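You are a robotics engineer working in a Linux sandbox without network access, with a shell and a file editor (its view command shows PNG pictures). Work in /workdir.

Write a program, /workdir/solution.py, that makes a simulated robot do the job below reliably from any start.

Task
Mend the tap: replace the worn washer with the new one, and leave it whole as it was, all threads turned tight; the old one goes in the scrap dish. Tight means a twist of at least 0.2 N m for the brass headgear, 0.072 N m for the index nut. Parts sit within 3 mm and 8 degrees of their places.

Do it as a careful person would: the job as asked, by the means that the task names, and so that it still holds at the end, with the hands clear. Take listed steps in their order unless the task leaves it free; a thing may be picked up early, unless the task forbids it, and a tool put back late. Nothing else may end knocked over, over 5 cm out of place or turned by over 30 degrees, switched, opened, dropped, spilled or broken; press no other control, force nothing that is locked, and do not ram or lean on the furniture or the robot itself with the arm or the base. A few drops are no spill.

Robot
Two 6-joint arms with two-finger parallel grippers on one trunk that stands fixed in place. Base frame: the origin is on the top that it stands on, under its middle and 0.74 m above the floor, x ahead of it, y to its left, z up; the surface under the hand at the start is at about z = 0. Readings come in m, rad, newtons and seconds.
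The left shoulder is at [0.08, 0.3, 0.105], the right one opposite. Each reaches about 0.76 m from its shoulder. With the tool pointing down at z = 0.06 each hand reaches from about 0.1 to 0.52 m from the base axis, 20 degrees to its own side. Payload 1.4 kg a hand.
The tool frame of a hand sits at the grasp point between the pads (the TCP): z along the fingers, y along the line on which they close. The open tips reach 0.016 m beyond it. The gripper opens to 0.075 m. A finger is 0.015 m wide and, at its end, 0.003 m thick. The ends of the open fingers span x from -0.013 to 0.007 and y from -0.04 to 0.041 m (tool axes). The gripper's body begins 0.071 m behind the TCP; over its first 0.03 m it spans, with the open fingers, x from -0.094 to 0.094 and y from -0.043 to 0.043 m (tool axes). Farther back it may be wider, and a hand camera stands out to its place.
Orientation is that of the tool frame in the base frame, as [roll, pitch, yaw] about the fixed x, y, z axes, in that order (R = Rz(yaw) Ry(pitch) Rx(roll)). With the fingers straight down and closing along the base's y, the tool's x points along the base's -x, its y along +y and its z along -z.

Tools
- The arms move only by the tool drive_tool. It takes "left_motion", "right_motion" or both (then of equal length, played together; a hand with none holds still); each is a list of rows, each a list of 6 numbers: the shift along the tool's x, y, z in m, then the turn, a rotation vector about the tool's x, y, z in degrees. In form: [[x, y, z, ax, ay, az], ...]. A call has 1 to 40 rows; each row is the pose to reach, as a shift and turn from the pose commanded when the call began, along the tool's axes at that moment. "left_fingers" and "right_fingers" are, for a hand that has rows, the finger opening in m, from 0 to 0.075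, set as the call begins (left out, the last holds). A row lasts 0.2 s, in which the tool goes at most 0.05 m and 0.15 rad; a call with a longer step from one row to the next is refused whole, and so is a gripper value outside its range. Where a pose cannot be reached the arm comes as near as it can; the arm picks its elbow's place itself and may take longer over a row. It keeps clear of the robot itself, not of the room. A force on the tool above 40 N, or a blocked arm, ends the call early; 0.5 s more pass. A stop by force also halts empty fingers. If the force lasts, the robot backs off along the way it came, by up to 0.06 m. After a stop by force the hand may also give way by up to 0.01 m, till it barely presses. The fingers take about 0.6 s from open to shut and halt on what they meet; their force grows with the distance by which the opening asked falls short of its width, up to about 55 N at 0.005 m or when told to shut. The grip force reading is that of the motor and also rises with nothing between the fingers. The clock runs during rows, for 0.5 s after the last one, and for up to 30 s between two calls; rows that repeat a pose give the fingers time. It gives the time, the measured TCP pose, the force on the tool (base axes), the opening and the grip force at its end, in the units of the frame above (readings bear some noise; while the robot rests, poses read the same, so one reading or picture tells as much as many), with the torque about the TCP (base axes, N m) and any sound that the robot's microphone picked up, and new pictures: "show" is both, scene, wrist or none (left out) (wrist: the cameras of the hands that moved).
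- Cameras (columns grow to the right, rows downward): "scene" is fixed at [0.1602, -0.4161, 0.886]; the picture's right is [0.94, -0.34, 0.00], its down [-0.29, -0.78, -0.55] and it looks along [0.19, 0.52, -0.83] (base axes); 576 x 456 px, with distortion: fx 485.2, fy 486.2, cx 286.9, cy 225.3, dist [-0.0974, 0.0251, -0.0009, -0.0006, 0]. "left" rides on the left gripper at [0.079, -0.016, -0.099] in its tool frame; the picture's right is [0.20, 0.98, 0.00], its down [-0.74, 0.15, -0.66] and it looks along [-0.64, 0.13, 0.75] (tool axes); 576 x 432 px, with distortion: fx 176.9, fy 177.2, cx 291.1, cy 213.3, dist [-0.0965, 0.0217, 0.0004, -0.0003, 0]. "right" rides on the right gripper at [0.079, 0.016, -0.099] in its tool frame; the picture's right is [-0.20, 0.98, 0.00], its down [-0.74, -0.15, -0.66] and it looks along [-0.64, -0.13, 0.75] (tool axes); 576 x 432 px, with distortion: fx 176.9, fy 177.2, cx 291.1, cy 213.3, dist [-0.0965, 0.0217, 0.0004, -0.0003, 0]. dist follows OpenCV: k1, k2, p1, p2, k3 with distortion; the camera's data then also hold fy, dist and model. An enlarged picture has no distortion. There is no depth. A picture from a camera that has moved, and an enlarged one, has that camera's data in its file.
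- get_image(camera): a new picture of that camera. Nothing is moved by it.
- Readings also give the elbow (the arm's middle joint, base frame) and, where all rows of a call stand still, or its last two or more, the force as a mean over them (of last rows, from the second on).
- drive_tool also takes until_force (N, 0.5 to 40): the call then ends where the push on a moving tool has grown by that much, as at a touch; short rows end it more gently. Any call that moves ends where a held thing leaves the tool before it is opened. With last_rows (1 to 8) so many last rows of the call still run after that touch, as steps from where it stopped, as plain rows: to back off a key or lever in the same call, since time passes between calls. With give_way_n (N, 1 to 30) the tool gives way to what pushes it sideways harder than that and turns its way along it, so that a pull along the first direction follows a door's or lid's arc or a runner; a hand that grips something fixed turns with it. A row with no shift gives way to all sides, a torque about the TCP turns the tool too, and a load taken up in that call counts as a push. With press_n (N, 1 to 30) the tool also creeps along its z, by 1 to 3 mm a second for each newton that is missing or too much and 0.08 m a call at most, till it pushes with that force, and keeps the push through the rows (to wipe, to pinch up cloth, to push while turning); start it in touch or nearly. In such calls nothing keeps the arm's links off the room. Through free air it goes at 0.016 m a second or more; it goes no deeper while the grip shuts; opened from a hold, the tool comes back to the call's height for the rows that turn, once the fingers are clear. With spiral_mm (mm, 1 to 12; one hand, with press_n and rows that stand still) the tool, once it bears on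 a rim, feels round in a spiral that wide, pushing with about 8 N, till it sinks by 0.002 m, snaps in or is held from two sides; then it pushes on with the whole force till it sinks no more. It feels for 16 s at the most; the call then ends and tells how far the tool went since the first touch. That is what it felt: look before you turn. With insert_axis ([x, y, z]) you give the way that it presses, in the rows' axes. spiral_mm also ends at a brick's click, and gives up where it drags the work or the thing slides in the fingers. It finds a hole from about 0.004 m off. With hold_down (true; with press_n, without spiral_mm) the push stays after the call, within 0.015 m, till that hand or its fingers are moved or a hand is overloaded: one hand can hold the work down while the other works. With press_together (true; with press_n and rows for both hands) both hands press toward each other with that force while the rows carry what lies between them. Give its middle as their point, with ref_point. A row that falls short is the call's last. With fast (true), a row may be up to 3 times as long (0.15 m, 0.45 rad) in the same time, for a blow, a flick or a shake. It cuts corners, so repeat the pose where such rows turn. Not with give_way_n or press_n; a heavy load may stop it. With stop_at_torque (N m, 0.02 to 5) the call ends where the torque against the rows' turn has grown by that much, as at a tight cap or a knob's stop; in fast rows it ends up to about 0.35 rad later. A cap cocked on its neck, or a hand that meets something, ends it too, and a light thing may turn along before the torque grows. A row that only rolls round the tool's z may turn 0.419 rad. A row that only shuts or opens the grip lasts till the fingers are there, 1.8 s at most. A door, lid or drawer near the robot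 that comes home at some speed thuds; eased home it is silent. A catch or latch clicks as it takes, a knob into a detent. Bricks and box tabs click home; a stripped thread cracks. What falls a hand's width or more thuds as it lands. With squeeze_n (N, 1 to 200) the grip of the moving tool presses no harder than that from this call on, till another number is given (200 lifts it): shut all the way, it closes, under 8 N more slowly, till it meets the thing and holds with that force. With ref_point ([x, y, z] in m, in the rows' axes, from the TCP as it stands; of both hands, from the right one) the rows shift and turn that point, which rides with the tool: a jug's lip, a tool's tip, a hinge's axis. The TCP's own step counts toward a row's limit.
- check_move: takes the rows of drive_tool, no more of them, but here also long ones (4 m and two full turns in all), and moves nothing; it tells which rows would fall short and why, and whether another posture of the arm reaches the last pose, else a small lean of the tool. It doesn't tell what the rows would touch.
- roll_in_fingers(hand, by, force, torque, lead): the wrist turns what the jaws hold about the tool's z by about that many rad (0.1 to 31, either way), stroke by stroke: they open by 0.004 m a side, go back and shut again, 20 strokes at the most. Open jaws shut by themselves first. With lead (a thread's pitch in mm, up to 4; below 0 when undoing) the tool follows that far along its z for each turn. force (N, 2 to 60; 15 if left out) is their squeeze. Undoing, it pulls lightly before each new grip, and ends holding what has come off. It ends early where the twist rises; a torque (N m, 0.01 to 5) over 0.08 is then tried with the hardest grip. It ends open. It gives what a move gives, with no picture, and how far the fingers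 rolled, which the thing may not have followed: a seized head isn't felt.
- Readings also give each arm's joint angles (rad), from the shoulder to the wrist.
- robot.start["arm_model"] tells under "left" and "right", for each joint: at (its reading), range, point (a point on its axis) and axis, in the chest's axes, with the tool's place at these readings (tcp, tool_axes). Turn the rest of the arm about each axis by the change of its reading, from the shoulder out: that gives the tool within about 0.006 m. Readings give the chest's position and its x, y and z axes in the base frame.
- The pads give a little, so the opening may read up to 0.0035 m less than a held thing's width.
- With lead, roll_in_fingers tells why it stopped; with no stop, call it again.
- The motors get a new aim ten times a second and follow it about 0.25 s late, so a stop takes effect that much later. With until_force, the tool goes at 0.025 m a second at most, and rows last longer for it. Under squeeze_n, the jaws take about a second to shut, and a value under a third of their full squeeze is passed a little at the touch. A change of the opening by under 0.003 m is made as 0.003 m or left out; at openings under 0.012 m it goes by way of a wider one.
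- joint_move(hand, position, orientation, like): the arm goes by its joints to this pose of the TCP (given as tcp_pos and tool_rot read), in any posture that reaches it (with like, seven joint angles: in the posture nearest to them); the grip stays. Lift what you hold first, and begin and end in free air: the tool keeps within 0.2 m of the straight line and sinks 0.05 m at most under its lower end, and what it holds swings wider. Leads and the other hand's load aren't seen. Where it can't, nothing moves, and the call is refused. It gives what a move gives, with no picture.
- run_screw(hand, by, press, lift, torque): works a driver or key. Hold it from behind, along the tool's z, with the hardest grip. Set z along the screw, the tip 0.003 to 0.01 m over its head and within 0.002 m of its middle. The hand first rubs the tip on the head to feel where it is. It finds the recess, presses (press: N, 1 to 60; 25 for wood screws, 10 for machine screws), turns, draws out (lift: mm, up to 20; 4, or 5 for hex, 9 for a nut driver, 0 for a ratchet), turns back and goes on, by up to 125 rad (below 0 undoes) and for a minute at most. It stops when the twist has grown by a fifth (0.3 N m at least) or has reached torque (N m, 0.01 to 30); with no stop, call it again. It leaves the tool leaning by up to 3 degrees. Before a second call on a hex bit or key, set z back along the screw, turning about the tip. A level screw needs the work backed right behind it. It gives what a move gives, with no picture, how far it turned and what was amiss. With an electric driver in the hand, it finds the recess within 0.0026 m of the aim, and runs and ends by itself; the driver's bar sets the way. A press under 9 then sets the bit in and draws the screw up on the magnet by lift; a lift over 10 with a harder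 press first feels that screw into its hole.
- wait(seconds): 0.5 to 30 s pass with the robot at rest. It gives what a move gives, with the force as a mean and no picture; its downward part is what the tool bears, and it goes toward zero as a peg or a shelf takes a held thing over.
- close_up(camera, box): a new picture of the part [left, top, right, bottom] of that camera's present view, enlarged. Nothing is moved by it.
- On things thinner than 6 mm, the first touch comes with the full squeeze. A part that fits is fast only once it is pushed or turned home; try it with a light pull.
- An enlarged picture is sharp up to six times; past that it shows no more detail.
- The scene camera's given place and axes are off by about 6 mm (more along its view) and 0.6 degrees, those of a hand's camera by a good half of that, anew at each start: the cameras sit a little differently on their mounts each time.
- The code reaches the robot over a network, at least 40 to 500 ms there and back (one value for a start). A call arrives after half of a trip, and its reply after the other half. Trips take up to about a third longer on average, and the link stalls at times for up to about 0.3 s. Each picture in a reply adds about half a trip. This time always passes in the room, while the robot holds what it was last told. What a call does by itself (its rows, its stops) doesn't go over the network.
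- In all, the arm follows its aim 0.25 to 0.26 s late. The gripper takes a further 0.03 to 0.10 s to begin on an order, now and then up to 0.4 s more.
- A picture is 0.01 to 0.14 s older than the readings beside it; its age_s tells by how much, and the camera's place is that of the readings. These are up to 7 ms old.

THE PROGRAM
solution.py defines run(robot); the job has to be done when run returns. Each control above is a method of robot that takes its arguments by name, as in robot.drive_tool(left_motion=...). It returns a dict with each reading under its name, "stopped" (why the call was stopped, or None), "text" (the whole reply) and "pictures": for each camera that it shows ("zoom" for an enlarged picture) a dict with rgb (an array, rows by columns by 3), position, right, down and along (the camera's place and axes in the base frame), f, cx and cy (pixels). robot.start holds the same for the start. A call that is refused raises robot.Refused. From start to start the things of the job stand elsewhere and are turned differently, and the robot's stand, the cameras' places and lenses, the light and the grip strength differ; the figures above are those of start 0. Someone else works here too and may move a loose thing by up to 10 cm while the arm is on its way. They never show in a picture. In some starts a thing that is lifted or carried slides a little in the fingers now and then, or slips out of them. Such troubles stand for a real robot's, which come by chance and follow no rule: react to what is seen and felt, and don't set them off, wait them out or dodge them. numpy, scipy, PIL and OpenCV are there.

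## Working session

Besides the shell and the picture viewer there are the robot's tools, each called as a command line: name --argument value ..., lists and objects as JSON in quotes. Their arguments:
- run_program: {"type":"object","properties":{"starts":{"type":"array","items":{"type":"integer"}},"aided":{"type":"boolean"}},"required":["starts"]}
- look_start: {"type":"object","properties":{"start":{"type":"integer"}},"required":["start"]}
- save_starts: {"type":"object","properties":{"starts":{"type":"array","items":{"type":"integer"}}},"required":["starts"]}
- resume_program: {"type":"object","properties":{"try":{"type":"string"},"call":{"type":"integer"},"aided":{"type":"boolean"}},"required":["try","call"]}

Start 0 reads:
t: 0.0
left_tcp_pos: [0.3994, 0.2921, 0.1148]
left_tool_rot: [-3.124, 0.002, -3.135]
left_contact_force: [0.4, -0.6, 0.6]
left_ft_torque: [0.03, -0.01, 0.01]
left_finger_gap: 0.0751
left_grasp_force: 0.1
left_joint angles: [0.012, 0.435, 0.0, 1.333, 1.372, 1.553, 0.019]
left_elbow: [0.191, 0.298, 0.3441]
right_tcp_pos: [0.4005, -0.2912, 0.1222]
right_tool_rot: [3.119, -0.004, 3.138]
right_contact_force: [-0.1, -0.5, -1.2]
right_ft_torque: [0.05, -0.02, 0.01]
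right_finger_gap: 0.0751
right_grasp_force: 0.0
right_joint angles: [0.012, 0.447, 0.0, 1.29, 1.41, 1.548, 0.017]
right_elbow: [0.1938, -0.298, 0.343]
chest position: [0.0, 0.0002, 0.1049]
chest axes: [[1.0, 0.0, 0.0], [0.0, 1.0, 0.0], [0.0, 0.0, 1.0]]
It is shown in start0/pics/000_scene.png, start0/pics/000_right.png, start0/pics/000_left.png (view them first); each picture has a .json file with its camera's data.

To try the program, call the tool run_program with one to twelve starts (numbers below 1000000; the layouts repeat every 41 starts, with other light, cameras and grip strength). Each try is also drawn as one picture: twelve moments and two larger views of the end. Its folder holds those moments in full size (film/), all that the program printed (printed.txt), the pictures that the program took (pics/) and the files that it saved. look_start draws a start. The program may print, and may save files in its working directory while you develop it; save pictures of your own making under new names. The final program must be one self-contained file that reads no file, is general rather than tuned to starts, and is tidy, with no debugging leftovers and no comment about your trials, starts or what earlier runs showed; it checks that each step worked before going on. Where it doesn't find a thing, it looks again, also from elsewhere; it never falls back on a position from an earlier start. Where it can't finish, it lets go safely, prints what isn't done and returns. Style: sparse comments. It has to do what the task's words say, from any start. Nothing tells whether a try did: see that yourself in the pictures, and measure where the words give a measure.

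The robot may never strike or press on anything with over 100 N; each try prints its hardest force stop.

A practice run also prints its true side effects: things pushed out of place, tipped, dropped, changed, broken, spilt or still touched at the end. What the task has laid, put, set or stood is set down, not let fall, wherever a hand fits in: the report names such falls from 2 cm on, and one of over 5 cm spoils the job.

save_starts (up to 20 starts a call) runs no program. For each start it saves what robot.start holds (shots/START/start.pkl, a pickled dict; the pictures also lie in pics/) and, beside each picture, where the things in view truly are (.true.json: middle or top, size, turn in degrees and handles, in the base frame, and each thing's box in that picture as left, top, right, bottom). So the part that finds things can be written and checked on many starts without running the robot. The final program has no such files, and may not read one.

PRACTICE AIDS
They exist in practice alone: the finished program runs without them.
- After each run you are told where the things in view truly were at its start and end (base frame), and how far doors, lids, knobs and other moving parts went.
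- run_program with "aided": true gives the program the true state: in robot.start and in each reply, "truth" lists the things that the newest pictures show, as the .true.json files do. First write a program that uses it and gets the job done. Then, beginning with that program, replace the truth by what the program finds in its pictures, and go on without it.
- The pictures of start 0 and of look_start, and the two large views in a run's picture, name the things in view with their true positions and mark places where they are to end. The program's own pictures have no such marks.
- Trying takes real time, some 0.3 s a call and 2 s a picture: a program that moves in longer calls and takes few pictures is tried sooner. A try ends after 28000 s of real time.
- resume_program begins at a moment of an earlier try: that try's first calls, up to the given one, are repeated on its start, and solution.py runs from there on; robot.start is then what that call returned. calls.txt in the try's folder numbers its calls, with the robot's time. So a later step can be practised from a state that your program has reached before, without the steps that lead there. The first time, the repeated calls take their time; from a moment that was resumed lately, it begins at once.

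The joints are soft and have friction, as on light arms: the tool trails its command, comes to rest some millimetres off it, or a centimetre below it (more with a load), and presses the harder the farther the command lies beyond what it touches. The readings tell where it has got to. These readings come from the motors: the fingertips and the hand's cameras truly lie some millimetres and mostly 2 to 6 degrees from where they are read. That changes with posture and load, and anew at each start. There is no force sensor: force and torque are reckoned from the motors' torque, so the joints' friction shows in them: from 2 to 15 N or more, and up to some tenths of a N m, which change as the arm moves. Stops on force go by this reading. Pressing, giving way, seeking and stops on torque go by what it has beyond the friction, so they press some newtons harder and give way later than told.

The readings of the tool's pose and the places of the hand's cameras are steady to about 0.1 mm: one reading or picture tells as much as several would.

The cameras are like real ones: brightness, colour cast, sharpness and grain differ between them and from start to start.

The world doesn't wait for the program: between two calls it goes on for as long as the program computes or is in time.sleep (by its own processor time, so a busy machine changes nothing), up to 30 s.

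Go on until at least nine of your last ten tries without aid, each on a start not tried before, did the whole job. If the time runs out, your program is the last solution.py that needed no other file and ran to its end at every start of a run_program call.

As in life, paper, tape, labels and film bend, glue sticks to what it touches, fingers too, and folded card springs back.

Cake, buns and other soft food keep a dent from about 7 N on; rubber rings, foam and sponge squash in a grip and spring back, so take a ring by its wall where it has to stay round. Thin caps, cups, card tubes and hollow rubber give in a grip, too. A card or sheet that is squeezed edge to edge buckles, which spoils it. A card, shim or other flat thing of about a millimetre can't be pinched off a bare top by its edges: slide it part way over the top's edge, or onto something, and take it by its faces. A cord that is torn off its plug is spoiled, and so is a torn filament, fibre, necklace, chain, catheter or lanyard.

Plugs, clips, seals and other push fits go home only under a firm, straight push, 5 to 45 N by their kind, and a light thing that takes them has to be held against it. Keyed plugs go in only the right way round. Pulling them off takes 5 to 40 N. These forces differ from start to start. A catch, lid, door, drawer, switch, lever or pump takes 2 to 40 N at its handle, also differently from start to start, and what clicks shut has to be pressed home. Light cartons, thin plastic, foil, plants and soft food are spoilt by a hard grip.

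```bash
cd /workdir; ls -laR . | head -50; cat start0/pics/*.json; nproc; free -g; python3 -V
```

```text
.:
total 16
drwxr-xr-x  4 agent agent 4096 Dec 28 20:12 .
drwxr-xr-x 22 root  root  4096 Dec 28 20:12 ..
drwxr-xr-x  2 agent agent 4096 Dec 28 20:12 pics
drwxr-xr-x  3 agent agent 4096 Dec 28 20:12 start0

./pics:
total 8
drwxr-xr-x 2 agent agent 4096 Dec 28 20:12 .
drwxr-xr-x 4 agent agent 4096 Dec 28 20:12 ..

./start0:
total 12
drwxr-xr-x 3 agent agent 4096 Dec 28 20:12 .
drwxr-xr-x 4 agent agent 4096 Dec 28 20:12 ..
drwxr-xr-x 2 agent agent 4096 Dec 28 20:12 pics

./start0/pics:
total 1188
drwxr-xr-x 2 agent agent   4096 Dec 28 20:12 .
drwxr-xr-x 3 agent agent   4096 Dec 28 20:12 ..
-rw-r--r-- 1 agent agent    278 Jan  1  1970 000_left.json
-rw-r--r-- 1 agent agent 391285 Jan  1  1970 000_left.png
-rw-r--r-- 1 agent agent    277 Jan  1  1970 000_right.json
-rw-r--r-- 1 agent agent 379856 Jan  1  1970 000_right.png
-rw-r--r-- 1 agent agent    277 Jan  1  1970 000_scene.json
-rw-r--r-- 1 agent agent 421495 Jan  1  1970 000_scene.png
{"position": [0.3202, 0.2766, 0.2145], "right": [-0.2086, 0.9778, -0.0184], "down": [0.7371, 0.1695, 0.6541], "along": [0.6427, 0.1228, -0.7562], "f": 176.9, "cx": 291.1, "cy": 213.3, "fy": 177.2, "dist": [-0.0965, 0.0217, 0.0004, -0.0003, 0], "model": "radial", "age_s": 0.042}{"position": [0.322, -0.2774, 0.2217], "right": [0.2074, 0.978, 0.0201], "down": [0.7411, -0.1704, 0.6494], "along": [0.6386, -0.1198, -0.7601], "f": 176.9, "cx": 291.1, "cy": 213.3, "fy": 177.2, "dist": [-0.0965, 0.0217, 0.0004, -0.0003, 0], "model": "radial", "age_s": 0.042}{"position": [0.1602, -0.4161, 0.886], "right": [0.9394, -0.3428, 0.0], "down": [-0.2857, -0.7827, -0.553], "along": [0.1896, 0.5195, -0.8332], "f": 485.2, "cx": 286.9, "cy": 225.3, "fy": 486.2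, "dist": [-0.0974, 0.0251, -0.0009, -0.0006, 0], "model": "radial", "age_s": 0.102}2
               total        used        free      shared  buff/cache   available
Mem:               3           0           3           0           0           3
Swap:              0           0           0
Python 3.13.15
```

View /workdir/start0/pics/000_scene.png

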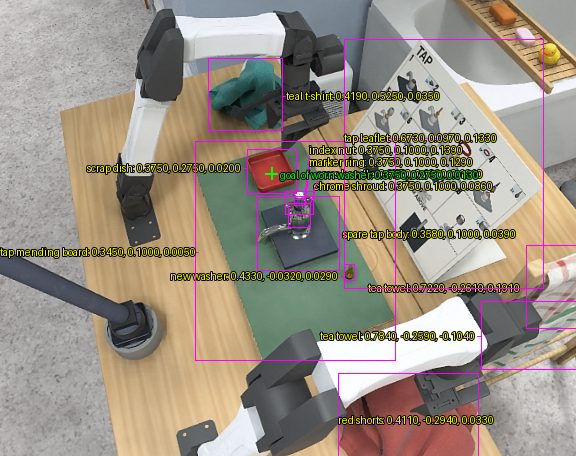

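View /workdir/start0/pics/000_right.png

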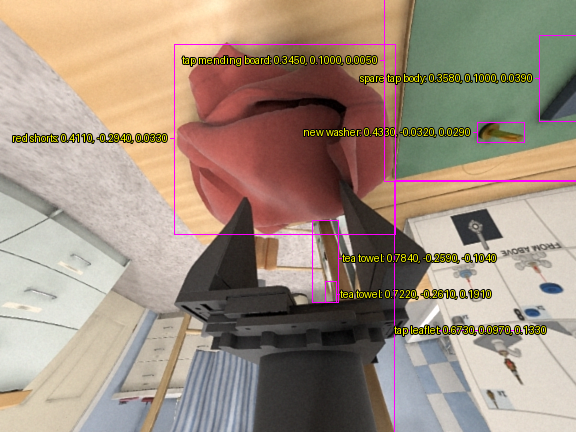

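View /workdir/start0/pics/000_left.png

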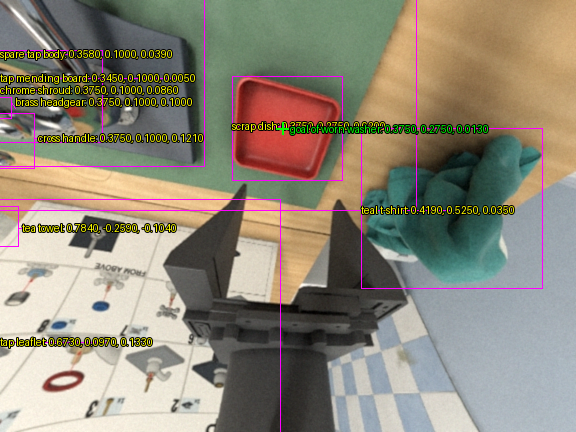

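save_starts --starts '[0,1,2,3,4,5,6,7,8,9,10,11,12,13,14,15,16,17,18,19]'

```text
shots/0: start.pkl, pics/000_scene.true.json, pics/000_right.true.json, pics/000_left.true.json
shots/1: start.pkl, pics/000_scene.true.json, pics/000_right.true.json, pics/000_left.true.json
shots/2: start.pkl, pics/000_scene.true.json, pics/000_right.true.json, pics/000_left.true.json
shots/3: start.pkl, pics/000_scene.true.json, pics/000_right.true.json, pics/000_left.true.json
shots/4: start.pkl, pics/000_scene.true.json, pics/000_right.true.json, pics/000_left.true.json
shots/5: start.pkl, pics/000_scene.true.json, pics/000_right.true.json, pics/000_left.true.json
shots/6: start.pkl, pics/000_scene.true.json, pics/000_right.true.json, pics/000_left.true.json
shots/7: start.pkl, pics/000_scene.true.json, pics/000_right.true.json, pics/000_left.true.json
shots/8: start.pkl, pics/000_scene.true.json, pics/000_right.true.json, pics/000_left.true.json
shots/9: start.pkl, pics/000_scene.true.json, pics/000_right.true.json, pics/000_left.true.json
shots/10: start.pkl, pics/000_scene.true.json, pics/000_right.true.json, pics/000_left.true.json
shots/11: start.pkl, pics/000_scene.true.json, pics/000_right.true.json, pics/000_left.true.json
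shots/12: start.pkl, pics/000_scene.true.json, pics/000_right.true.json, pics/000_left.true.json
shots/13: start.pkl, pics/000_scene.true.json, pics/000_right.true.json, pics/000_left.true.json
shots/14: start.pkl, pics/000_scene.true.json, pics/000_right.true.json, pics/000_left.true.json
shots/15: start.pkl, pics/000_scene.true.json, pics/000_right.true.json, pics/000_left.true.json
shots/16: start.pkl, pics/000_scene.true.json, pics/000_right.true.json, pics/000_left.true.json
shots/17: start.pkl, pics/000_scene.true.json, pics/000_right.true.json, pics/000_left.true.json
shots/18: start.pkl, pics/000_scene.true.json, pics/000_right.true.json, pics/000_left.true.json
shots/19: start.pkl, pics/000_scene.true.json, pics/000_right.true.json, pics/000_left.true.json
```

look_start --start 1

```text
t: 0.0
left_tcp_pos: [0.3972, 0.2923, 0.1254]
left_tool_rot: [-3.122, -0.003, -3.136]
left_contact_force: [0.4, -0.3, 0.7]
left_ft_torque: [0.02, 0.02, 0.0]
left_finger_gap: 0.075
left_grasp_force: 0.1
left_joint angles: [0.012, 0.433, 0.0, 1.297, 1.415, 1.552, 0.017]
left_elbow: [0.191, 0.2978, 0.3453]
right_tcp_pos: [0.399, -0.2929, 0.1228]
right_tool_rot: [3.124, -0.009, 3.131]
right_contact_force: [-0.2, -0.4, -0.4]
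right_ft_torque: [-0.02, -0.01, -0.01]
right_finger_gap: 0.075
right_grasp_force: 0.1
right_joint angles: [0.009, 0.445, 0.0, 1.29, 1.415, 1.553, 0.019]
right_elbow: [0.1939, -0.2989, 0.3431]
chest position: [0.0, -0.0, 0.1049]
chest axes: [[1.0, 0.0, 0.0], [0.0, 1.0, 0.0], [0.0, 0.0, 1.0]]
pictures: runs/002_start1/pics/000_scene.png, runs/002_start1/pics/000_right.png, runs/002_start1/pics/000_left.png
```

```bash
cd /workdir; ls -R shots/0 runs; cat shots/0/pics/000_scene.true.json; echo; cat shots/0/pics/000_left.true.json; echo; python3 -c "
import pickle
d=pickle.load(open('shots/0/start.pkl','rb'))
for k,v in d.items():
    if k=='pictures':
        for c,p in v.items(): print(c,{a:(b if a!='rgb' else b.shape) for a,b in p.items()})
    else: print(k,':',v)
"; pip list 2>/dev/null
```

```text
runs:
002_start1

runs/002_start1:
pics

runs/002_start1/pics:
000_left.json
000_left.png
000_right.json
000_right.png
000_scene.json
000_scene.png

shots/0:
pics
start.pkl

shots/0/pics:
000_left.json
000_left.png
000_left.true.json
000_right.json
000_right.png
000_right.true.json
000_scene.json
000_scene.png
000_scene.true.json
{"time_s": 0.0, "things": [{"name": "new washer", "centre": [0.433, -0.032, 0.029], "size": [0.019, 0.019, 0.04], "yaw": -34.0, "tilt": 0, "foot_top_z": [0.009, 0.049], "box": [344, 264, 354, 280]}, {"name": "brass headgear", "centre": [0.375, 0.1, 0.1], "size": [0.034, 0.032, 0.082], "yaw": -90.0, "tilt": 0, "foot_top_z": [0.059, 0.141]}, {"name": "chrome shroud", "centre": [0.375, 0.1, 0.086], "size": [0.045, 0.044, 0.037], "yaw": -90.0, "tilt": 0, "foot_top_z": [0.068, 0.105], "box": [288, 203, 310, 227]}, {"name": "cross handle", "centre": [0.375, 0.1, 0.121], "size": [0.057, 0.057, 0.012], "yaw": -90.0, "tilt": 0, "foot_top_z": [0.115, 0.127],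 "box": [285, 191, 313, 214]}, {"name": "marker ring", "centre": [0.375, 0.1, 0.129], "size": [0.022, 0.021, 0.005], "yaw": -90.0, "tilt": 0, "foot_top_z": [0.127, 0.132], "box": [294, 199, 305, 205]}, {"name": "index nut", "centre": [0.375, 0.1, 0.139], "size": [0.02, 0.02, 0.014], "yaw": -90.0, "tilt": 0, "foot_top_z": [0.132, 0.146], "box": [294, 191, 305, 203]}, {"name": "tap scrap", "top": [0.375, 0.275, 0.013], "size": [0.094, 0.084], "yaw": -90.0}, {"name": "red shorts", "centre": [0.411, -0.294, 0.033], "corners": [[0.466, -0.195, 0.002], [0.322, -0.233, 0.042], [0.366, -0.416, 0.002], [0.531, -0.362, 0.011]], "top_z": 0.116, "own_corners": [[0.363, -0.284, 0.001], [0.369, -0.402, 0.001], [0.478, -0.414, 0.005], [0.504, -0.266, 0.003]], "lies_open": 0.18, "neck": [0.433, -0.371, 0.001], "box": [338, 373, 478, 466]}, {"name": "scrap dish", "centre": [0.375, 0.275, 0.02], "size": [0.1, 0.09, 0.022], "yaw": -90.0, "tilt": 0, "foot_top_z": [0.009, 0.031], "box": [247, 149, 296, 193]}, {"name": "spare tap body", "centre": [0.358, 0.1, 0.039], "size": [0.15, 0.154, 0.06], "yaw": -90.0, "tilt": 0, "foot_top_z": [0.009, 0.069], "box": [257, 196, 339, 270]}, {"name": "tap mending board", "centre": [0.345, 0.1, 0.005], "size": [0.5, 0.27, 0.009], "yaw": -90.0, "tilt": 0, "foot_top_z": [0.0, 0.009], "box": [195, 141, 395, 360]}, {"name": "teal t-shirt", "centre": [0.419, 0.525, 0.035], "corners": [[0.457, 0.61, 0.01], [0.31, 0.593, 0.004], [0.391, 0.425, 0.006], [0.521, 0.462, 0.007]], "top_z": 0.128, "own_corners": [[0.338, 0.53, 0.002], [0.414, 0.548, 0.001], [0.435, 0.427, 0.001], [0.358, 0.598, 0.003]], "lies_open": 0.17, "neck": [0.511, 0.472, 0.002], "box": [208, 58, 282, 130]}, {"name": "tea towel", "centre": [0.722, -0.261, 0.191], "corners": [[0.858, -0.251, 0.112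], [0.594, -0.248, 0.311], [0.59, -0.276, 0.157], [0.839, -0.274, 0.31]], "top_z": 0.316, "own_corners": [[0.856, -0.25, 0.088], [0.611, -0.25, 0.066], [0.593, -0.272, 0.082], [0.833, -0.266, 0.065]], "lies_open": 0.1, "box": [526, 245, 588, 328]}, {"name": "tap leaflet", "centre": [0.673, 0.097, 0.133], "size": [0.42, 0.193, 0.265], "yaw": -91.0, "tilt": 0, "foot_top_z": [0.0, 0.265], "box": [344, 39, 543, 288]}, {"name": "tea towel", "centre": [0.784, -0.259, -0.104], "corners": [[0.93, -0.248, -0.158], [0.644, -0.247, 0.009], [0.64, -0.27, -0.111], [0.913, -0.272, -0.011]], "top_z": 0.015, "own_corners": [[0.927, -0.249, -0.205], [0.661, -0.246, -0.229], [0.642, -0.265, -0.205], [0.913, -0.268, -0.225]], "lies_open": 0.1, "box": [481, 301, 587, 369]}]}
{"time_s": 0.0, "things": [{"name": "new washer", "centre": [0.433, -0.032, 0.029], "size": [0.019, 0.019, 0.04], "yaw": -34.0, "tilt": 0, "foot_top_z": [0.009, 0.049]}, {"name": "brass headgear", "centre": [0.375, 0.1, 0.1], "size": [0.034, 0.032, 0.082], "yaw": -90.0, "tilt": 0, "foot_top_z": [0.059, 0.141], "box": [-18, 97, 11, 118]}, {"name": "chrome shroud", "centre": [0.375, 0.1, 0.086], "size": [0.045, 0.044, 0.037], "yaw": -90.0, "tilt": 0, "foot_top_z": [0.068, 0.105], "box": [-29, 50, 102, 142]}, {"name": "cross handle", "centre": [0.375, 0.1, 0.121], "size": [0.057, 0.057, 0.012], "yaw": -90.0, "tilt": 0, "foot_top_z": [0.115, 0.127], "box": [-16, 113, 34, 168]}, {"name": "marker ring", "centre": [0.375, 0.1, 0.129], "size": [0.022, 0.021, 0.005], "yaw": -90.0, "tilt": 0, "foot_top_z": [0.127, 0.132]}, {"name": "index nut", "centre": [0.375, 0.1, 0.139], "size": [0.02, 0.02, 0.014], "yaw": -90.0, "tilt": 0, "foot_top_z": [0.132, 0.146]}, {"name": "tap scrap", "top": [0.375, 0.275, 0.013], "size": [0.094, 0.084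], "yaw": -90.0}, {"name": "red shorts", "centre": [0.411, -0.294, 0.033], "corners": [[0.466, -0.195, 0.002], [0.322, -0.233, 0.042], [0.366, -0.416, 0.002], [0.531, -0.362, 0.011]], "top_z": 0.116, "own_corners": [[0.363, -0.284, 0.001], [0.369, -0.402, 0.001], [0.478, -0.414, 0.005], [0.504, -0.266, 0.003]], "lies_open": 0.18, "neck": [0.433, -0.371, 0.001]}, {"name": "scrap dish", "centre": [0.375, 0.275, 0.02], "size": [0.1, 0.09, 0.022], "yaw": -90.0, "tilt": 0, "foot_top_z": [0.009, 0.031], "box": [232, 76, 342, 180]}, {"name": "spare tap body", "centre": [0.358, 0.1, 0.039], "size": [0.15, 0.154, 0.06], "yaw": -90.0, "tilt": 0, "foot_top_z": [0.009, 0.069], "box": [-66, -57, 204, 166]}, {"name": "tap mending board", "centre": [0.345, 0.1, 0.005], "size": [0.5, 0.27, 0.009], "yaw": -90.0, "tilt": 0, "foot_top_z": [0.0, 0.009], "box": [-66, -57, 416, 210]}, {"name": "teal t-shirt", "centre": [0.419, 0.525, 0.035], "corners": [[0.457, 0.61, 0.01], [0.31, 0.593, 0.004], [0.391, 0.425, 0.006], [0.521, 0.462, 0.007]], "top_z": 0.128, "own_corners": [[0.338, 0.53, 0.002], [0.414, 0.548, 0.001], [0.435, 0.427, 0.001], [0.358, 0.598, 0.003]], "lies_open": 0.17, "neck": [0.511, 0.472, 0.002], "box": [361, 128, 542, 288]}, {"name": "tea towel", "centre": [0.722, -0.261, 0.191], "corners": [[0.858, -0.251, 0.112], [0.594, -0.248, 0.311], [0.59, -0.276, 0.157], [0.839, -0.274, 0.31]], "top_z": 0.316, "own_corners": [[0.856, -0.25, 0.088], [0.611, -0.25, 0.066], [0.593, -0.272, 0.082], [0.833, -0.266, 0.065]], "lies_open": 0.1}, {"name": "tap leaflet", "centre": [0.673, 0.097, 0.133], "size": [0.42, 0.193, 0.265], "yaw": -91.0, "tilt": 0, "foot_top_z": [0.0, 0.265], "box": [-67, 199, 280, 485]}, {"name": "tea towel", "centre": [0.784, -0.259, -0.104], "corners": [[0.93, -0.248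, -0.158], [0.644, -0.247, 0.009], [0.64, -0.27, -0.111], [0.913, -0.272, -0.011]], "top_z": 0.015, "own_corners": [[0.927, -0.249, -0.205], [0.661, -0.246, -0.229], [0.642, -0.265, -0.205], [0.913, -0.268, -0.225]], "lies_open": 0.1, "box": [-10, 206, 18, 246]}]}
stopped : None
text : t: 0.0
left_tcp_pos: [0.3994, 0.2921, 0.1148]
left_tool_rot: [-3.124, 0.002, -3.135]
left_contact_force: [0.4, -0.6, 0.6]
left_ft_torque: [0.03, -0.01, 0.01]
left_finger_gap: 0.0751
left_grasp_force: 0.1
left_joint angles: [0.012, 0.435, 0.0, 1.333, 1.372, 1.553, 0.019]
left_elbow: [0.191, 0.298, 0.3441]
right_tcp_pos: [0.4005, -0.2912, 0.1222]
right_tool_rot: [3.119, -0.004, 3.138]
right_contact_force: [-0.1, -0.5, -1.2]
right_ft_torque: [0.05, -0.02, 0.01]
right_finger_gap: 0.0751
right_grasp_force: 0.0
right_joint angles: [0.012, 0.447, 0.0, 1.29, 1.41, 1.548, 0.017]
right_elbow: [0.1938, -0.298, 0.343]
chest position: [0.0, 0.0002, 0.1049]
chest axes: [[1.0, 0.0, 0.0], [0.0, 1.0, 0.0], [0.0, 0.0, 1.0]]
t : 0.0
left_tcp_pos : [0.3994, 0.2921, 0.1148]
left_tool_rot : [-3.124, 0.002, -3.135]
left_contact_force : [0.4, -0.6, 0.6]
left_ft_torque : [0.03, -0.01, 0.01]
left_finger_gap : 0.0751
left_grasp_force : 0.1
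left_joint angles : [0.012, 0.435, 0.0, 1.333, 1.372, 1.553, 0.019]
left_elbow : [0.191, 0.298, 0.3441]
right_tcp_pos : [0.4005, -0.2912, 0.1222]
right_tool_rot : [3.119, -0.004, 3.138]
right_contact_force : [-0.1, -0.5, -1.2]
right_ft_torque : [0.05, -0.02, 0.01]
right_finger_gap : 0.0751
right_grasp_force : 0.0
right_joint angles : [0.012, 0.447, 0.0, 1.29, 1.41, 1.548, 0.017]
right_elbow : [0.1938, -0.298, 0.343]
chest position : [0.0, 0.0002, 0.1049]
chest axes : [[1.0, 0.0, 0.0], [0.0, 1.0, 0.0], [0.0, 0.0, 1.0]]
scene {'position': array([ 0.1602, -0.4161,  0.886 ]), 'right': array([ 0.9394, -0.3428,  0.    ]), 'down': array([-0.2857, -0.7827, -0.553 ]), 'along': array([ 0.1896,  0.5195, -0.8332]), 'f': 485.2, 'cx': 286.9, 'cy': 225.3, 'fy': 486.2, 'dist': array([-0.0974,  0.0251, -0.0009, -0.0006,  0.    ]), 'model': 'radial', 'age_s': 0.102, 'rgb': (456, 576, 3)}
right {'position': array([ 0.322 , -0.2774,  0.2217]), 'right': array([0.2074, 0.978 , 0.0201]), 'down': array([ 0.7411, -0.1704,  0.6494]), 'along': array([ 0.6386, -0.1198, -0.7601]), 'f': 176.9, 'cx': 291.1, 'cy': 213.3, 'fy': 177.2, 'dist': array([-0.0965,  0.0217,  0.0004, -0.0003,  0.    ]), 'model': 'radial', 'age_s': 0.042, 'rgb': (432, 576, 3)}
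left {'position': array([0.3202, 0.2766, 0.2145]), 'right': array([-0.2086,  0.9778, -0.0184]), 'down': array([0.7371, 0.1695, 0.6541]), 'along': array([ 0.6427,  0.1228, -0.7562]), 'f': 176.9, 'cx': 291.1, 'cy': 213.3, 'fy': 177.2, 'dist': array([-0.0965,  0.0217,  0.0004, -0.0003,  0.    ]), 'model': 'radial', 'age_s': 0.042, 'rgb': (432, 576, 3)}
arm_model : {'left': {'at': [0.01222, 0.43459, 0.00017, 1.33413, 1.37113, 1.55299, 0.01868], 'range': [[-2.58309, 3.01942], [-1.53589, 2.05949], [0.0, 0.0], [0.03491, 3.05433], [-1.53589, 1.53589], [0.03491, 3.10669], [-2.05949, 2.05949]], 'point': [[0.06, 0.3, -0.0409], [0.08, 0.2997, 0.0], [0.08, 0.2997, 0.0], [0.1912, 0.2984, 0.2395], [0.4431, 0.2953, 0.2501], [0.4828, 0.2949, 0.1762], [0.4433, 0.2947, 0.1408]], 'axis': [[0.0, 0.0, -1.0], [0.0121, 0.9999, 0.0], [0.0, 0.0, 0.0], [0.0121, 0.9999, 0.0], [0.0121, 0.9999, 0.0], [0.9999, -0.0121, 0.0017], [-0.0015, 0.0179, 0.9998]], 'slides': [False, False, False, False, False, False, False], 'tcp': [0.3995, 0.2921, 0.0098], 'tool_axes': [[-1.0, -0.0065, -0.0014], [-0.0065, 0.9998, -0.0179], [0.0015, -0.0179, -0.9998]]}, 'right': {'at': [0.01257, 0.44646, 0.0, 1.28945, 1.40953, 1.54828, 0.01676], 'range': [[-2.58309, 3.01942], [-1.53589, 2.05949], [0.0, 0.0], [0.03491, 3.05433], [-1.53589, 1.53589], [0.03491, 3.10669], [-2.05949, 2.05949]], 'point': [[0.06, -0.3, -0.0409], [0.08, -0.2997, 0.0], [0.08, -0.2997, 0.0], [0.194, -0.2983, 0.2382], [0.4455, -0.2951, 0.2571], [0.4847, -0.2947, 0.183], [0.4451, -0.2944, 0.1478]], 'axis': [[0.0, 0.0, 1.0], [-0.0125, 0.9999, 0.0], [0.0, 0.0, 0.0], [-0.0125, 0.9999, 0.0], [-0.0125, 0.9999, 0.0], [-0.9999, -0.0125, 0.0037], [-0.004, 0.0224, -0.9997]], 'slides': [False, False, False, False, False, False, False], 'tcp': [0.4005, -0.2913, 0.017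], 'tool_axes': [[-1.0, 0.0041, 0.0041], [0.0042, 0.9997, 0.0224], [-0.004, 0.0224, -0.9997]]}}
```

View /workdir/shots/0/pics/000_scene.png

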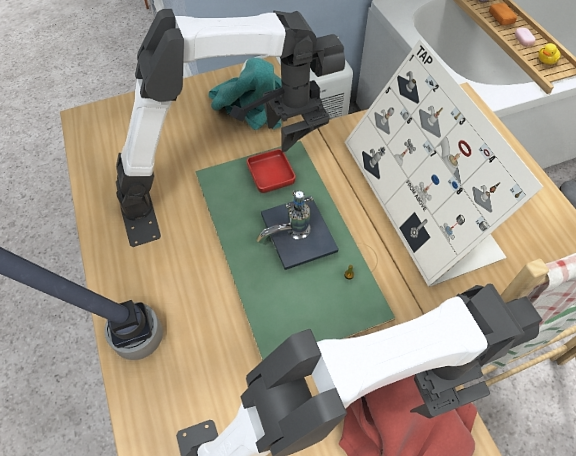

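View /workdir/runs/002_start1/pics/000_scene.png

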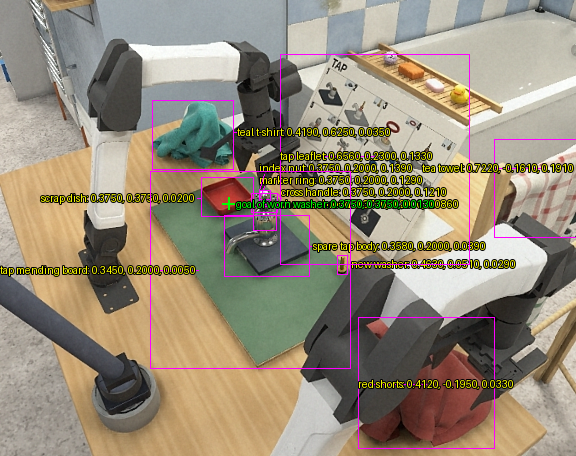

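```bash
cd /workdir; cat > tab.py <<'E'
import json,glob,sys,pickle
import numpy as np
for s in sorted(int(x.split('/')[1]) for x in glob.glob('shots/*')):
    T={}
    for c in ['scene','left','right']:
        for t in json.load(open(f'shots/{s}/pics/000_{c}.true.json'))['things']:
            T[t['name']]=t
    d=pickle.load(open(f'shots/{s}/start.pkl','rb'))
    p=d['pictures']['scene']
    g=lambda n:(T[n]['centre'][:3],T[n].get('yaw')) if n in T else None
    print(s,'nut',g('index nut'),'body',g('spare tap body'),'wash',g('new washer'),'dish',g('scrap dish'),'board',g('tap mending board'),'cam',p['position'],p['f'],p['rgb'].shape)
    print('     ',[n for n in T if n not in ['index nut','spare tap body','new washer','scrap dish','tap mending board','brass headgear','chrome shroud','cross handle','marker ring','tap scrap']], g('cross handle'), g('brass headgear'),g('tap leaflet'))
E
python3 tab.py
cat > solution.py <<'E'
import numpy as np
def run(robot):
    r=robot.close_up(camera='scene',box=[340,30,550,290]); print(r['text'])
    print({k:v for k,v in r['pictures']['zoom'].items() if k!='rgb'}, r['pictures']['zoom']['rgb'].shape)
    r=robot.close_up(camera='scene',box=[370,35,480,145])
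    r=robot.close_up(camera='scene',box=[345,95,455,205])
    r=robot.close_up(camera='scene',box=[430,100,545,215])
    r=robot.close_up(camera='scene',box=[385,170,500,285])
    r=robot.close_up(camera='scene',box=[250,180,346,276])
    r=robot.close_up(camera='scene',box=[280,185,320,235])
    r=robot.close_up(camera='scene',box=[330,252,370,292])
    r=robot.close_up(camera='right',box=[460,100,540,170])
    r=robot.close_up(camera='left',box=[0,200,280,432])
    r=robot.close_up(camera='right',box=[396,190,576,432])
E
```

```text
0 nut ([0.375, 0.1, 0.139], -90.0) body ([0.358, 0.1, 0.039], -90.0) wash ([0.433, -0.032, 0.029], -34.0) dish ([0.375, 0.275, 0.02], -90.0) board ([0.345, 0.1, 0.005], -90.0) cam [ 0.1602 -0.4161  0.886 ] 485.2 (456, 576, 3)
      ['red shorts', 'teal t-shirt', 'tea towel', 'tap leaflet'] ([0.375, 0.1, 0.121], -90.0) ([0.375, 0.1, 0.1], -90.0) ([0.673, 0.097, 0.133], -91.0)
1 nut ([0.375, 0.2, 0.139], -90.0) body ([0.358, 0.2, 0.039], -90.0) wash ([0.463, 0.051, 0.029], 140.0) dish ([0.375, 0.375, 0.02], -90.0) board ([0.345, 0.2, 0.005], -90.0) cam [-0.014  -0.498   0.7669] 518.7 (456, 576, 3)
      ['red shorts', 'tap leaflet', 'teal t-shirt', 'tea towel'] ([0.375, 0.2, 0.121], -90.0) ([0.375, 0.2, 0.1], -90.0) ([0.656, 0.23, 0.133], -89.0)
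2 nut ([0.375, 0.2, 0.139], -90.0) body ([0.358, 0.2, 0.039], -90.0) wash ([0.439, -0.003, 0.029], -88.0) dish ([0.375, 0.375, 0.02], -90.0) board ([0.345, 0.2, 0.005], -90.0) cam [ 0.1107 -0.4427  0.8634] 466.0 (456, 576, 3)
      ['red shorts', 'tap leaflet', 'teal t-shirt', 'tea towel'] ([0.375, 0.2, 0.121], -90.0) ([0.375, 0.2, 0.1], -90.0) ([0.678, 0.213, 0.133], -82.0)
3 nut ([0.375, 0.15, 0.139], -90.0) body ([0.358, 0.15, 0.039], -90.0) wash ([0.365, 0.022, 0.029], -56.0) dish ([0.375, 0.325, 0.02], -90.0) board ([0.345, 0.15, 0.005], -90.0) cam [ 0.0867 -0.4264  0.8722] 553.0 (456, 576, 3)
      ['red shorts', 'tap leaflet', 'teal t-shirt', 'tea towel'] ([0.375, 0.15, 0.121], -90.0) ([0.375, 0.15, 0.1], -90.0) ([0.671, 0.204, 0.133], -84.0)
4 nut ([0.375, 0.1, 0.139], -90.0) body ([0.358, 0.1, 0.039], -90.0) wash ([0.312, -0.143, 0.029], -22.0) dish ([0.375, 0.275, 0.02], -90.0) board ([0.345, 0.1, 0.005], -90.0) cam [ 0.0016 -0.4962  0.7847] 553.0 (456, 576, 3)
      ['red shorts', 'teal t-shirt', 'tap leaflet', 'tea towel'] ([0.375, 0.1, 0.121], -90.0) None ([0.655, 0.121, 0.133], -85.0)
5 nut ([0.375, 0.2, 0.139], -90.0) body ([0.358, 0.2, 0.039], -90.0) wash ([0.392, 0.039, 0.029], 69.0) dish ([0.375, 0.375, 0.02], -90.0) board ([0.345, 0.2, 0.005], -90.0) cam [0.0772 0.1334 1.0341] 541.4 (456, 576, 3)
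      ['red shorts', 'tap leaflet', 'teal t-shirt', 'tea towel'] ([0.375, 0.2, 0.121], -90.0) ([0.375, 0.2, 0.1], -90.0) ([0.66, 0.239, 0.133], -87.0)
6 nut ([0.375, 0.2, 0.139], -90.0) body ([0.358, 0.2, 0.039], -90.0) wash ([0.296, 0.041, 0.029], -117.0) dish ([0.375, 0.375, 0.02], -90.0) board ([0.345, 0.2, 0.005], -90.0) cam [0.0755 0.1488 1.0985] 537.7 (456, 576, 3)
      ['red shorts', 'tap leaflet', 'teal t-shirt', 'tea towel'] ([0.375, 0.2, 0.121], -90.0) ([0.375, 0.2, 0.1], -90.0) ([0.664, 0.257, 0.133], -97.0)
7 nut ([0.375, 0.2, 0.139], -90.0) body ([0.358, 0.2, 0.039], -90.0) wash ([0.434, -0.027, 0.029], 155.0) dish ([0.375, 0.375, 0.02], -90.0) board ([0.345, 0.2, 0.005], -90.0) cam [0.0912 0.3329 1.0352] 520.4 (456, 576, 3)
      ['red shorts', 'tap leaflet', 'teal t-shirt', 'tea towel'] ([0.375, 0.2, 0.121], -90.0) ([0.375, 0.2, 0.1], -90.0) ([0.645, 0.273, 0.133], -90.0)
8 nut ([0.375, 0.1, 0.139], -90.0) body ([0.358, 0.1, 0.039], -90.0) wash ([0.428, -0.008, 0.029], -152.0) dish ([0.375, 0.275, 0.02], -90.0) board ([0.345, 0.1, 0.005], -90.0) cam [ 0.1606 -0.453   0.8605] 489.4 (456, 576, 3)
      ['red shorts', 'teal t-shirt', 'tap leaflet', 'tea towel'] ([0.375, 0.1, 0.121], -90.0) None ([0.663, 0.105, 0.133], -83.0)
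9 nut ([0.325, 0.2, 0.139], -90.0) body ([0.308, 0.2, 0.039], -90.0) wash ([0.324, 0.096, 0.029], 12.0) dish ([0.325, 0.375, 0.02], -90.0) board ([0.295, 0.2, 0.005], -90.0) cam [-0.1854 -0.5119  0.6553] 498.2 (456, 576, 3)
      ['red shorts', 'tap leaflet', 'tea towel', 'teal t-shirt'] ([0.325, 0.2, 0.121], -90.0) ([0.325, 0.2, 0.1], -90.0) ([0.632, 0.22, 0.133], -100.0)
10 nut ([0.325, 0.15, 0.139], -90.0) body ([0.308, 0.15, 0.039], -90.0) wash ([0.338, 0.015, 0.029], 50.0) dish ([0.325, 0.325, 0.02], -90.0) board ([0.295, 0.15, 0.005], -90.0) cam [-0.1972 -0.48    0.7142] 553.0 (456, 576, 3)
      ['red shorts', 'tap leaflet', 'tea towel', 'teal t-shirt'] ([0.325, 0.15, 0.121], -90.0) ([0.325, 0.15, 0.1], -90.0) ([0.634, 0.202, 0.133], -96.0)
11 nut ([0.325, 0.15, 0.139], -90.0) body ([0.308, 0.15, 0.039], -90.0) wash ([0.304, 0.039, 0.029], -17.0) dish ([0.325, 0.325, 0.02], -90.0) board ([0.295, 0.15, 0.005], -90.0) cam [-0.0027 -0.4795  0.8124] 540.3 (456, 576, 3)
      ['red shorts', 'tap leaflet', 'tea towel', 'teal t-shirt'] ([0.325, 0.15, 0.121], -90.0) ([0.325, 0.15, 0.1], -90.0) ([0.633, 0.149, 0.133], -96.0)
12 nut ([0.375, 0.1, 0.139], -90.0) body ([0.358, 0.1, 0.039], -90.0) wash ([0.389, -0.137, 0.029], -11.0) dish ([0.375, 0.275, 0.02], -90.0) board ([0.345, 0.1, 0.005], -90.0) cam [0.0893 0.4324 0.8707] 553.0 (456, 576, 3)
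      ['red shorts', 'teal t-shirt', 'tea towel', 'tap leaflet'] ([0.375, 0.1, 0.121], -90.0) None ([0.669, 0.058, 0.133], -86.0)
13 nut ([0.325, 0.2, 0.139], -90.0) body ([0.308, 0.2, 0.039], -90.0) wash ([0.325, 0.077, 0.029], -109.0) dish ([0.325, 0.375, 0.02], -90.0) board ([0.295, 0.2, 0.005], -90.0) cam [-0.6292 -0.8047  1.2375] 553.0 (456, 576, 3)
      ['red shorts', 'tap leaflet', 'tea towel', 'teal t-shirt'] ([0.325, 0.2, 0.121], -90.0) ([0.325, 0.2, 0.1], -90.0) ([0.633, 0.234, 0.133], -99.0)
14 nut ([0.325, 0.15, 0.139], -90.0) body ([0.308, 0.15, 0.039], -90.0) wash ([0.352, 0.016, 0.029], -73.0) dish ([0.325, 0.325, 0.02], -90.0) board ([0.295, 0.15, 0.005], -90.0) cam [-0.2141 -0.4999  0.6263] 507.0 (456, 576, 3)
      ['red shorts', 'tap leaflet', 'tea towel', 'teal t-shirt'] ([0.325, 0.15, 0.121], -90.0) ([0.325, 0.15, 0.1], -90.0) ([0.627, 0.178, 0.133], -90.0)
15 nut ([0.325, 0.15, 0.139], -90.0) body ([0.308, 0.15, 0.039], -90.0) wash ([0.416, -0.012, 0.029], -141.0) dish ([0.325, 0.325, 0.02], -90.0) board ([0.295, 0.15, 0.005], -90.0) cam [ 0.1484 -0.4343  0.8868] 488.1 (456, 576, 3)
      ['red shorts', 'tap leaflet', 'teal t-shirt', 'tea towel'] ([0.325, 0.15, 0.121], -90.0) ([0.325, 0.15, 0.1], -90.0) ([0.625, 0.166, 0.133], -79.0)
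16 nut ([0.375, 0.15, 0.139], -90.0) body ([0.358, 0.15, 0.039], -90.0) wash ([0.425, -0.024, 0.029], 108.0) dish ([0.375, 0.325, 0.02], -90.0) board ([0.345, 0.15, 0.005], -90.0) cam [-0.2114 -0.4116  0.6412] 553.0 (456, 576, 3)
      ['red shorts', 'teal t-shirt', 'tap leaflet', 'tea towel'] ([0.375, 0.15, 0.121], -90.0) ([0.375, 0.15, 0.1], -90.0) ([0.68, 0.139, 0.133], -98.0)
17 nut ([0.375, 0.1, 0.139], -90.0) body ([0.358, 0.1, 0.039], -90.0) wash ([0.419, -0.112, 0.029], -112.0) dish ([0.375, 0.275, 0.02], -90.0) board ([0.345, 0.1, 0.005], -90.0) cam [2.114e-01 1.000e-03 1.016e+00] 549.2 (456, 576, 3)
      ['red shorts', 'teal t-shirt', 'tea towel', 'tap leaflet'] ([0.375, 0.1, 0.121], -90.0) ([0.375, 0.1, 0.1], -90.0) ([0.69, 0.113, 0.133], -79.0)
18 nut ([0.375, 0.15, 0.139], -90.0) body ([0.358, 0.15, 0.039], -90.0) wash ([0.395, -0.006, 0.029], -170.0) dish ([0.375, 0.325, 0.02], -90.0) board ([0.345, 0.15, 0.005], -90.0) cam [-0.1147 -0.5229  0.6509] 548.5 (456, 576, 3)
      ['red shorts', 'tap leaflet', 'teal t-shirt', 'tea towel'] ([0.375, 0.15, 0.121], -90.0) ([0.375, 0.15, 0.1], -90.0) ([0.652, 0.161, 0.133], -89.0)
19 nut ([0.325, 0.1, 0.139], -90.0) body ([0.308, 0.1, 0.039], -90.0) wash ([0.362, -0.121, 0.029], -72.0) dish ([0.325, 0.275, 0.02], -90.0) board ([0.295, 0.1, 0.005], -90.0) cam [-0.1077 -0.3312  0.7856] 553.0 (456, 576, 3)
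      ['red shorts', 'teal t-shirt', 'tap leaflet', 'tea towel'] ([0.325, 0.1, 0.121], -90.0) None ([0.61, 0.109, 0.133], -91.0)
```

run_program --starts '[0]' --aided true

```text
start 0: the program ran to its end; ended at 3 s after 11 calls; force stops 0; side effects: wash shorts is still touched; picture: runs/003_start0/film.png
truly, at the start (base frame, m): new washer middle [0.433, -0.032, 0.029], turned -34.0 degrees; brass headgear middle [0.375, 0.1, 0.1], turned -90.0 degrees; chrome shroud middle [0.375, 0.1, 0.086], turned -90.0 degrees; cross handle middle [0.375, 0.1, 0.121], turned -90.0 degrees; marker ring middle [0.375, 0.1, 0.129], turned -90.0 degrees; index nut middle [0.375, 0.1, 0.139], turned -90.0 degrees; tap scrap top [0.375, 0.275, 0.013], turned -90.0 degrees; red shorts middle [0.411, -0.294, 0.033], its own corners (two of the hem, then the upper outer ends) [[0.363, -0.284, 0.001], [0.369, -0.402, 0.001], [0.478, -0.414, 0.005], [0.504, -0.266, 0.003]], the middle of its top edge [0.433, -0.371, 0.001], 18% lying open; scrap dish middle [0.375, 0.275, 0.02], turned -90.0 degrees; spare tap body middle [0.358, 0.1, 0.039], turned -90.0 degrees; tap mending board middle [0.345, 0.1, 0.005], turned -90.0 degrees; teal t-shirt middle [0.419, 0.525, 0.035], its own corners (two of the hem, then the upper outer ends) [[0.338, 0.53, 0.002], [0.414, 0.548, 0.001], [0.435, 0.427, 0.001], [0.358, 0.598, 0.003]], the middle of its top edge [0.511, 0.472, 0.002], 17% lying open; tea towel middle [0.722, -0.261, 0.191], its own corners [[0.856, -0.25, 0.088], [0.611, -0.25, 0.066], [0.593, -0.272, 0.082], [0.833, -0.266, 0.065]], 10% lying open; tap leaflet middle [0.673, 0.097, 0.133], turned -91.0 degrees; tea towel middle [0.784, -0.259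, -0.104], its own corners [[0.927, -0.249, -0.205], [0.661, -0.246, -0.229], [0.642, -0.265, -0.205], [0.913, -0.268, -0.225]], 10% lying open
truly, at the end (base frame, m): new washer middle [0.433, -0.032, 0.029], turned -34.0 degrees; brass headgear middle [0.375, 0.1, 0.1], turned -90.0 degrees; chrome shroud middle [0.375, 0.1, 0.086], turned -90.0 degrees; cross handle middle [0.375, 0.1, 0.121], turned -90.0 degrees; marker ring middle [0.375, 0.1, 0.129], turned -90.0 degrees; index nut middle [0.375, 0.1, 0.139], turned -90.0 degrees; tap scrap top [0.375, 0.275, 0.013], turned -90.0 degrees; red shorts middle [0.411, -0.294, 0.033], its own corners (two of the hem, then the upper outer ends) [[0.363, -0.284, 0.001], [0.369, -0.402, 0.001], [0.478, -0.414, 0.005], [0.504, -0.266, 0.003]], the middle of its top edge [0.433, -0.371, 0.001], 18% lying open; scrap dish middle [0.375, 0.275, 0.02], turned -90.0 degrees; spare tap body middle [0.358, 0.1, 0.039], turned -90.0 degrees; tap mending board middle [0.345, 0.1, 0.005], turned -90.0 degrees; teal t-shirt middle [0.419, 0.525, 0.035], its own corners (two of the hem, then the upper outer ends) [[0.338, 0.53, 0.002], [0.414, 0.548, 0.001], [0.435, 0.427, 0.001], [0.358, 0.598, 0.003]], the middle of its top edge [0.511, 0.472, 0.002], 17% lying open; tea towel middle [0.722, -0.261, 0.191], its own corners [[0.856, -0.25, 0.088], [0.611, -0.25, 0.066], [0.593, -0.272, 0.082], [0.833, -0.266, 0.065]], 10% lying open; tap leaflet middle [0.673, 0.097, 0.133], turned -91.0 degrees; tea towel middle [0.784, -0.259, -0.104], its own corners [[0.927, -0.249, -0.205], [0.661, -0.246, -0.229], [0.642, -0.265, -0.205], [0.913, -0.268, -0.225]], 10% lying open
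1.68 times; it has an f, cx and cy of its own
{'position': array([ 0.1602, -0.4161,  0.886 ]), 'right': array([ 0.9394, -0.3428,  0.    ]), 'down': array([-0.2857, -0.7827, -0.553 ]), 'along': array([ 0.1896,  0.5195, -0.8332]), 'f': 816.8, 'cx': 50.1, 'cy': 342.0, 'age_s': 0.109} (454, 576, 3)
```

```bash
cd /workdir; ls -R runs/003_start0; cat runs/003_start0/calls.txt
```

```text
runs/003_start0:
calls.txt
film
film.png
pics
printed.txt
solution.py

runs/003_start0/film:
00_0s.png
01_0s.png
02_0s.png
03_0s.png
04_0s.png
05_0s.png
06_3s.png
07_3s.png
08_3s.png
09_3s.png
10_3s.png
11_3s.png

runs/003_start0/pics:
000_left.json
000_left.png
000_right.json
000_right.png
000_scene.json
000_scene.png
001_zoom.json
001_zoom.png
002_zoom.json
002_zoom.png
003_zoom.json
003_zoom.png
004_zoom.json
004_zoom.png
005_zoom.json
005_zoom.png
006_zoom.json
006_zoom.png
007_zoom.json
007_zoom.png
008_zoom.json
008_zoom.png
009_zoom.json
009_zoom.png
010_zoom.json
010_zoom.png
011_zoom.json
011_zoom.png
1 0.1 s close_up
2 0.4 s close_up
3 0.8 s close_up
4 1.1 s close_up
5 1.4 s close_up
6 1.7 s close_up
7 2.0 s close_up
8 2.3 s close_up
9 2.6 s close_up
10 2.9 s close_up
11 3.2 s close_up
```

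View /workdir/runs/003_start0/film.png

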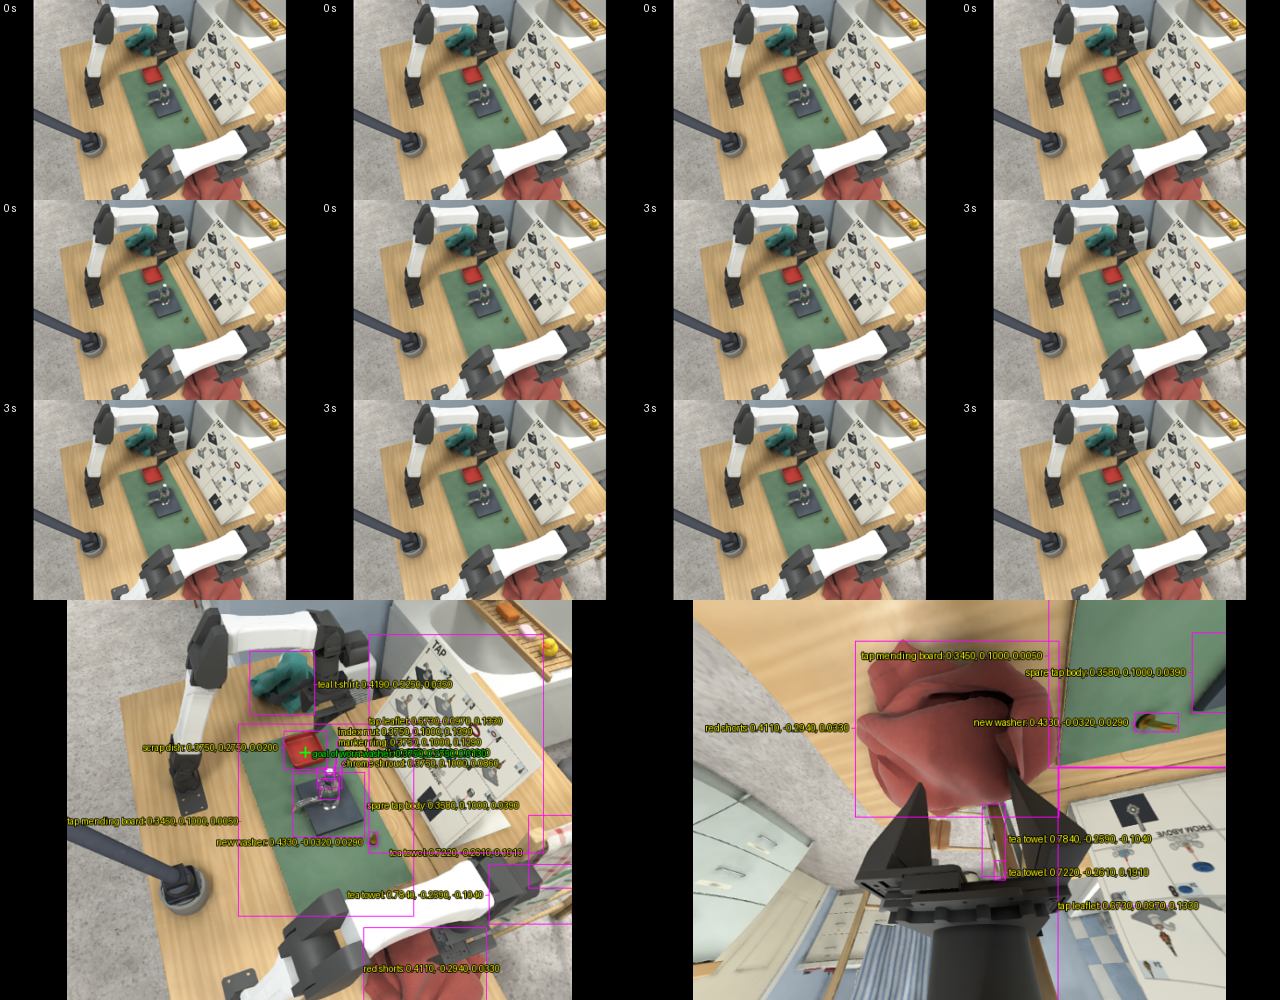

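View /workdir/runs/003_start0/pics/001_zoom.png

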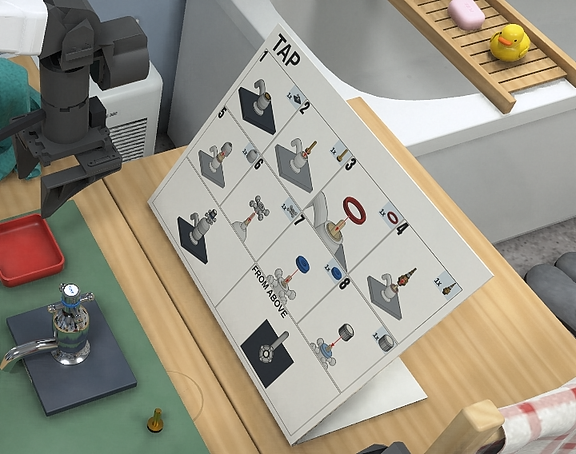

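```bash
cd /workdir; cat > mont.py <<'E'
import sys
from PIL import Image
def mont(files,out,cols=2,w=None):
    ims=[Image.open(f).convert('RGB') for f in files]
    if w: ims=[i.resize((w,int(i.height*w/i.width)),Image.LANCZOS) for i in ims]
    W=max(i.width for i in ims);H=max(i.height for i in ims)
    rows=(len(ims)+cols-1)//cols
    M=Image.new('RGB',(W*cols,H*rows))
    for k,i in enumerate(ims): M.paste(i,((k%cols)*W,(k//cols)*H))
    M.save(out)
if __name__=='__main__':
    mont(sys.argv[4:],sys.argv[1],int(sys.argv[2]),int(sys.argv[3]) or None)
E
p=runs/003_start0/pics; python3 mont.py /tmp/a.png 2 0 $p/00[2-5]_zoom.png;python3 mont.py /tmp/b.png 2 0 $p/00[6-9]_zoom.png; python3 mont.py /tmp/c.png 2 0 $p/01[01]_zoom.png
```

```text
(no output)
```

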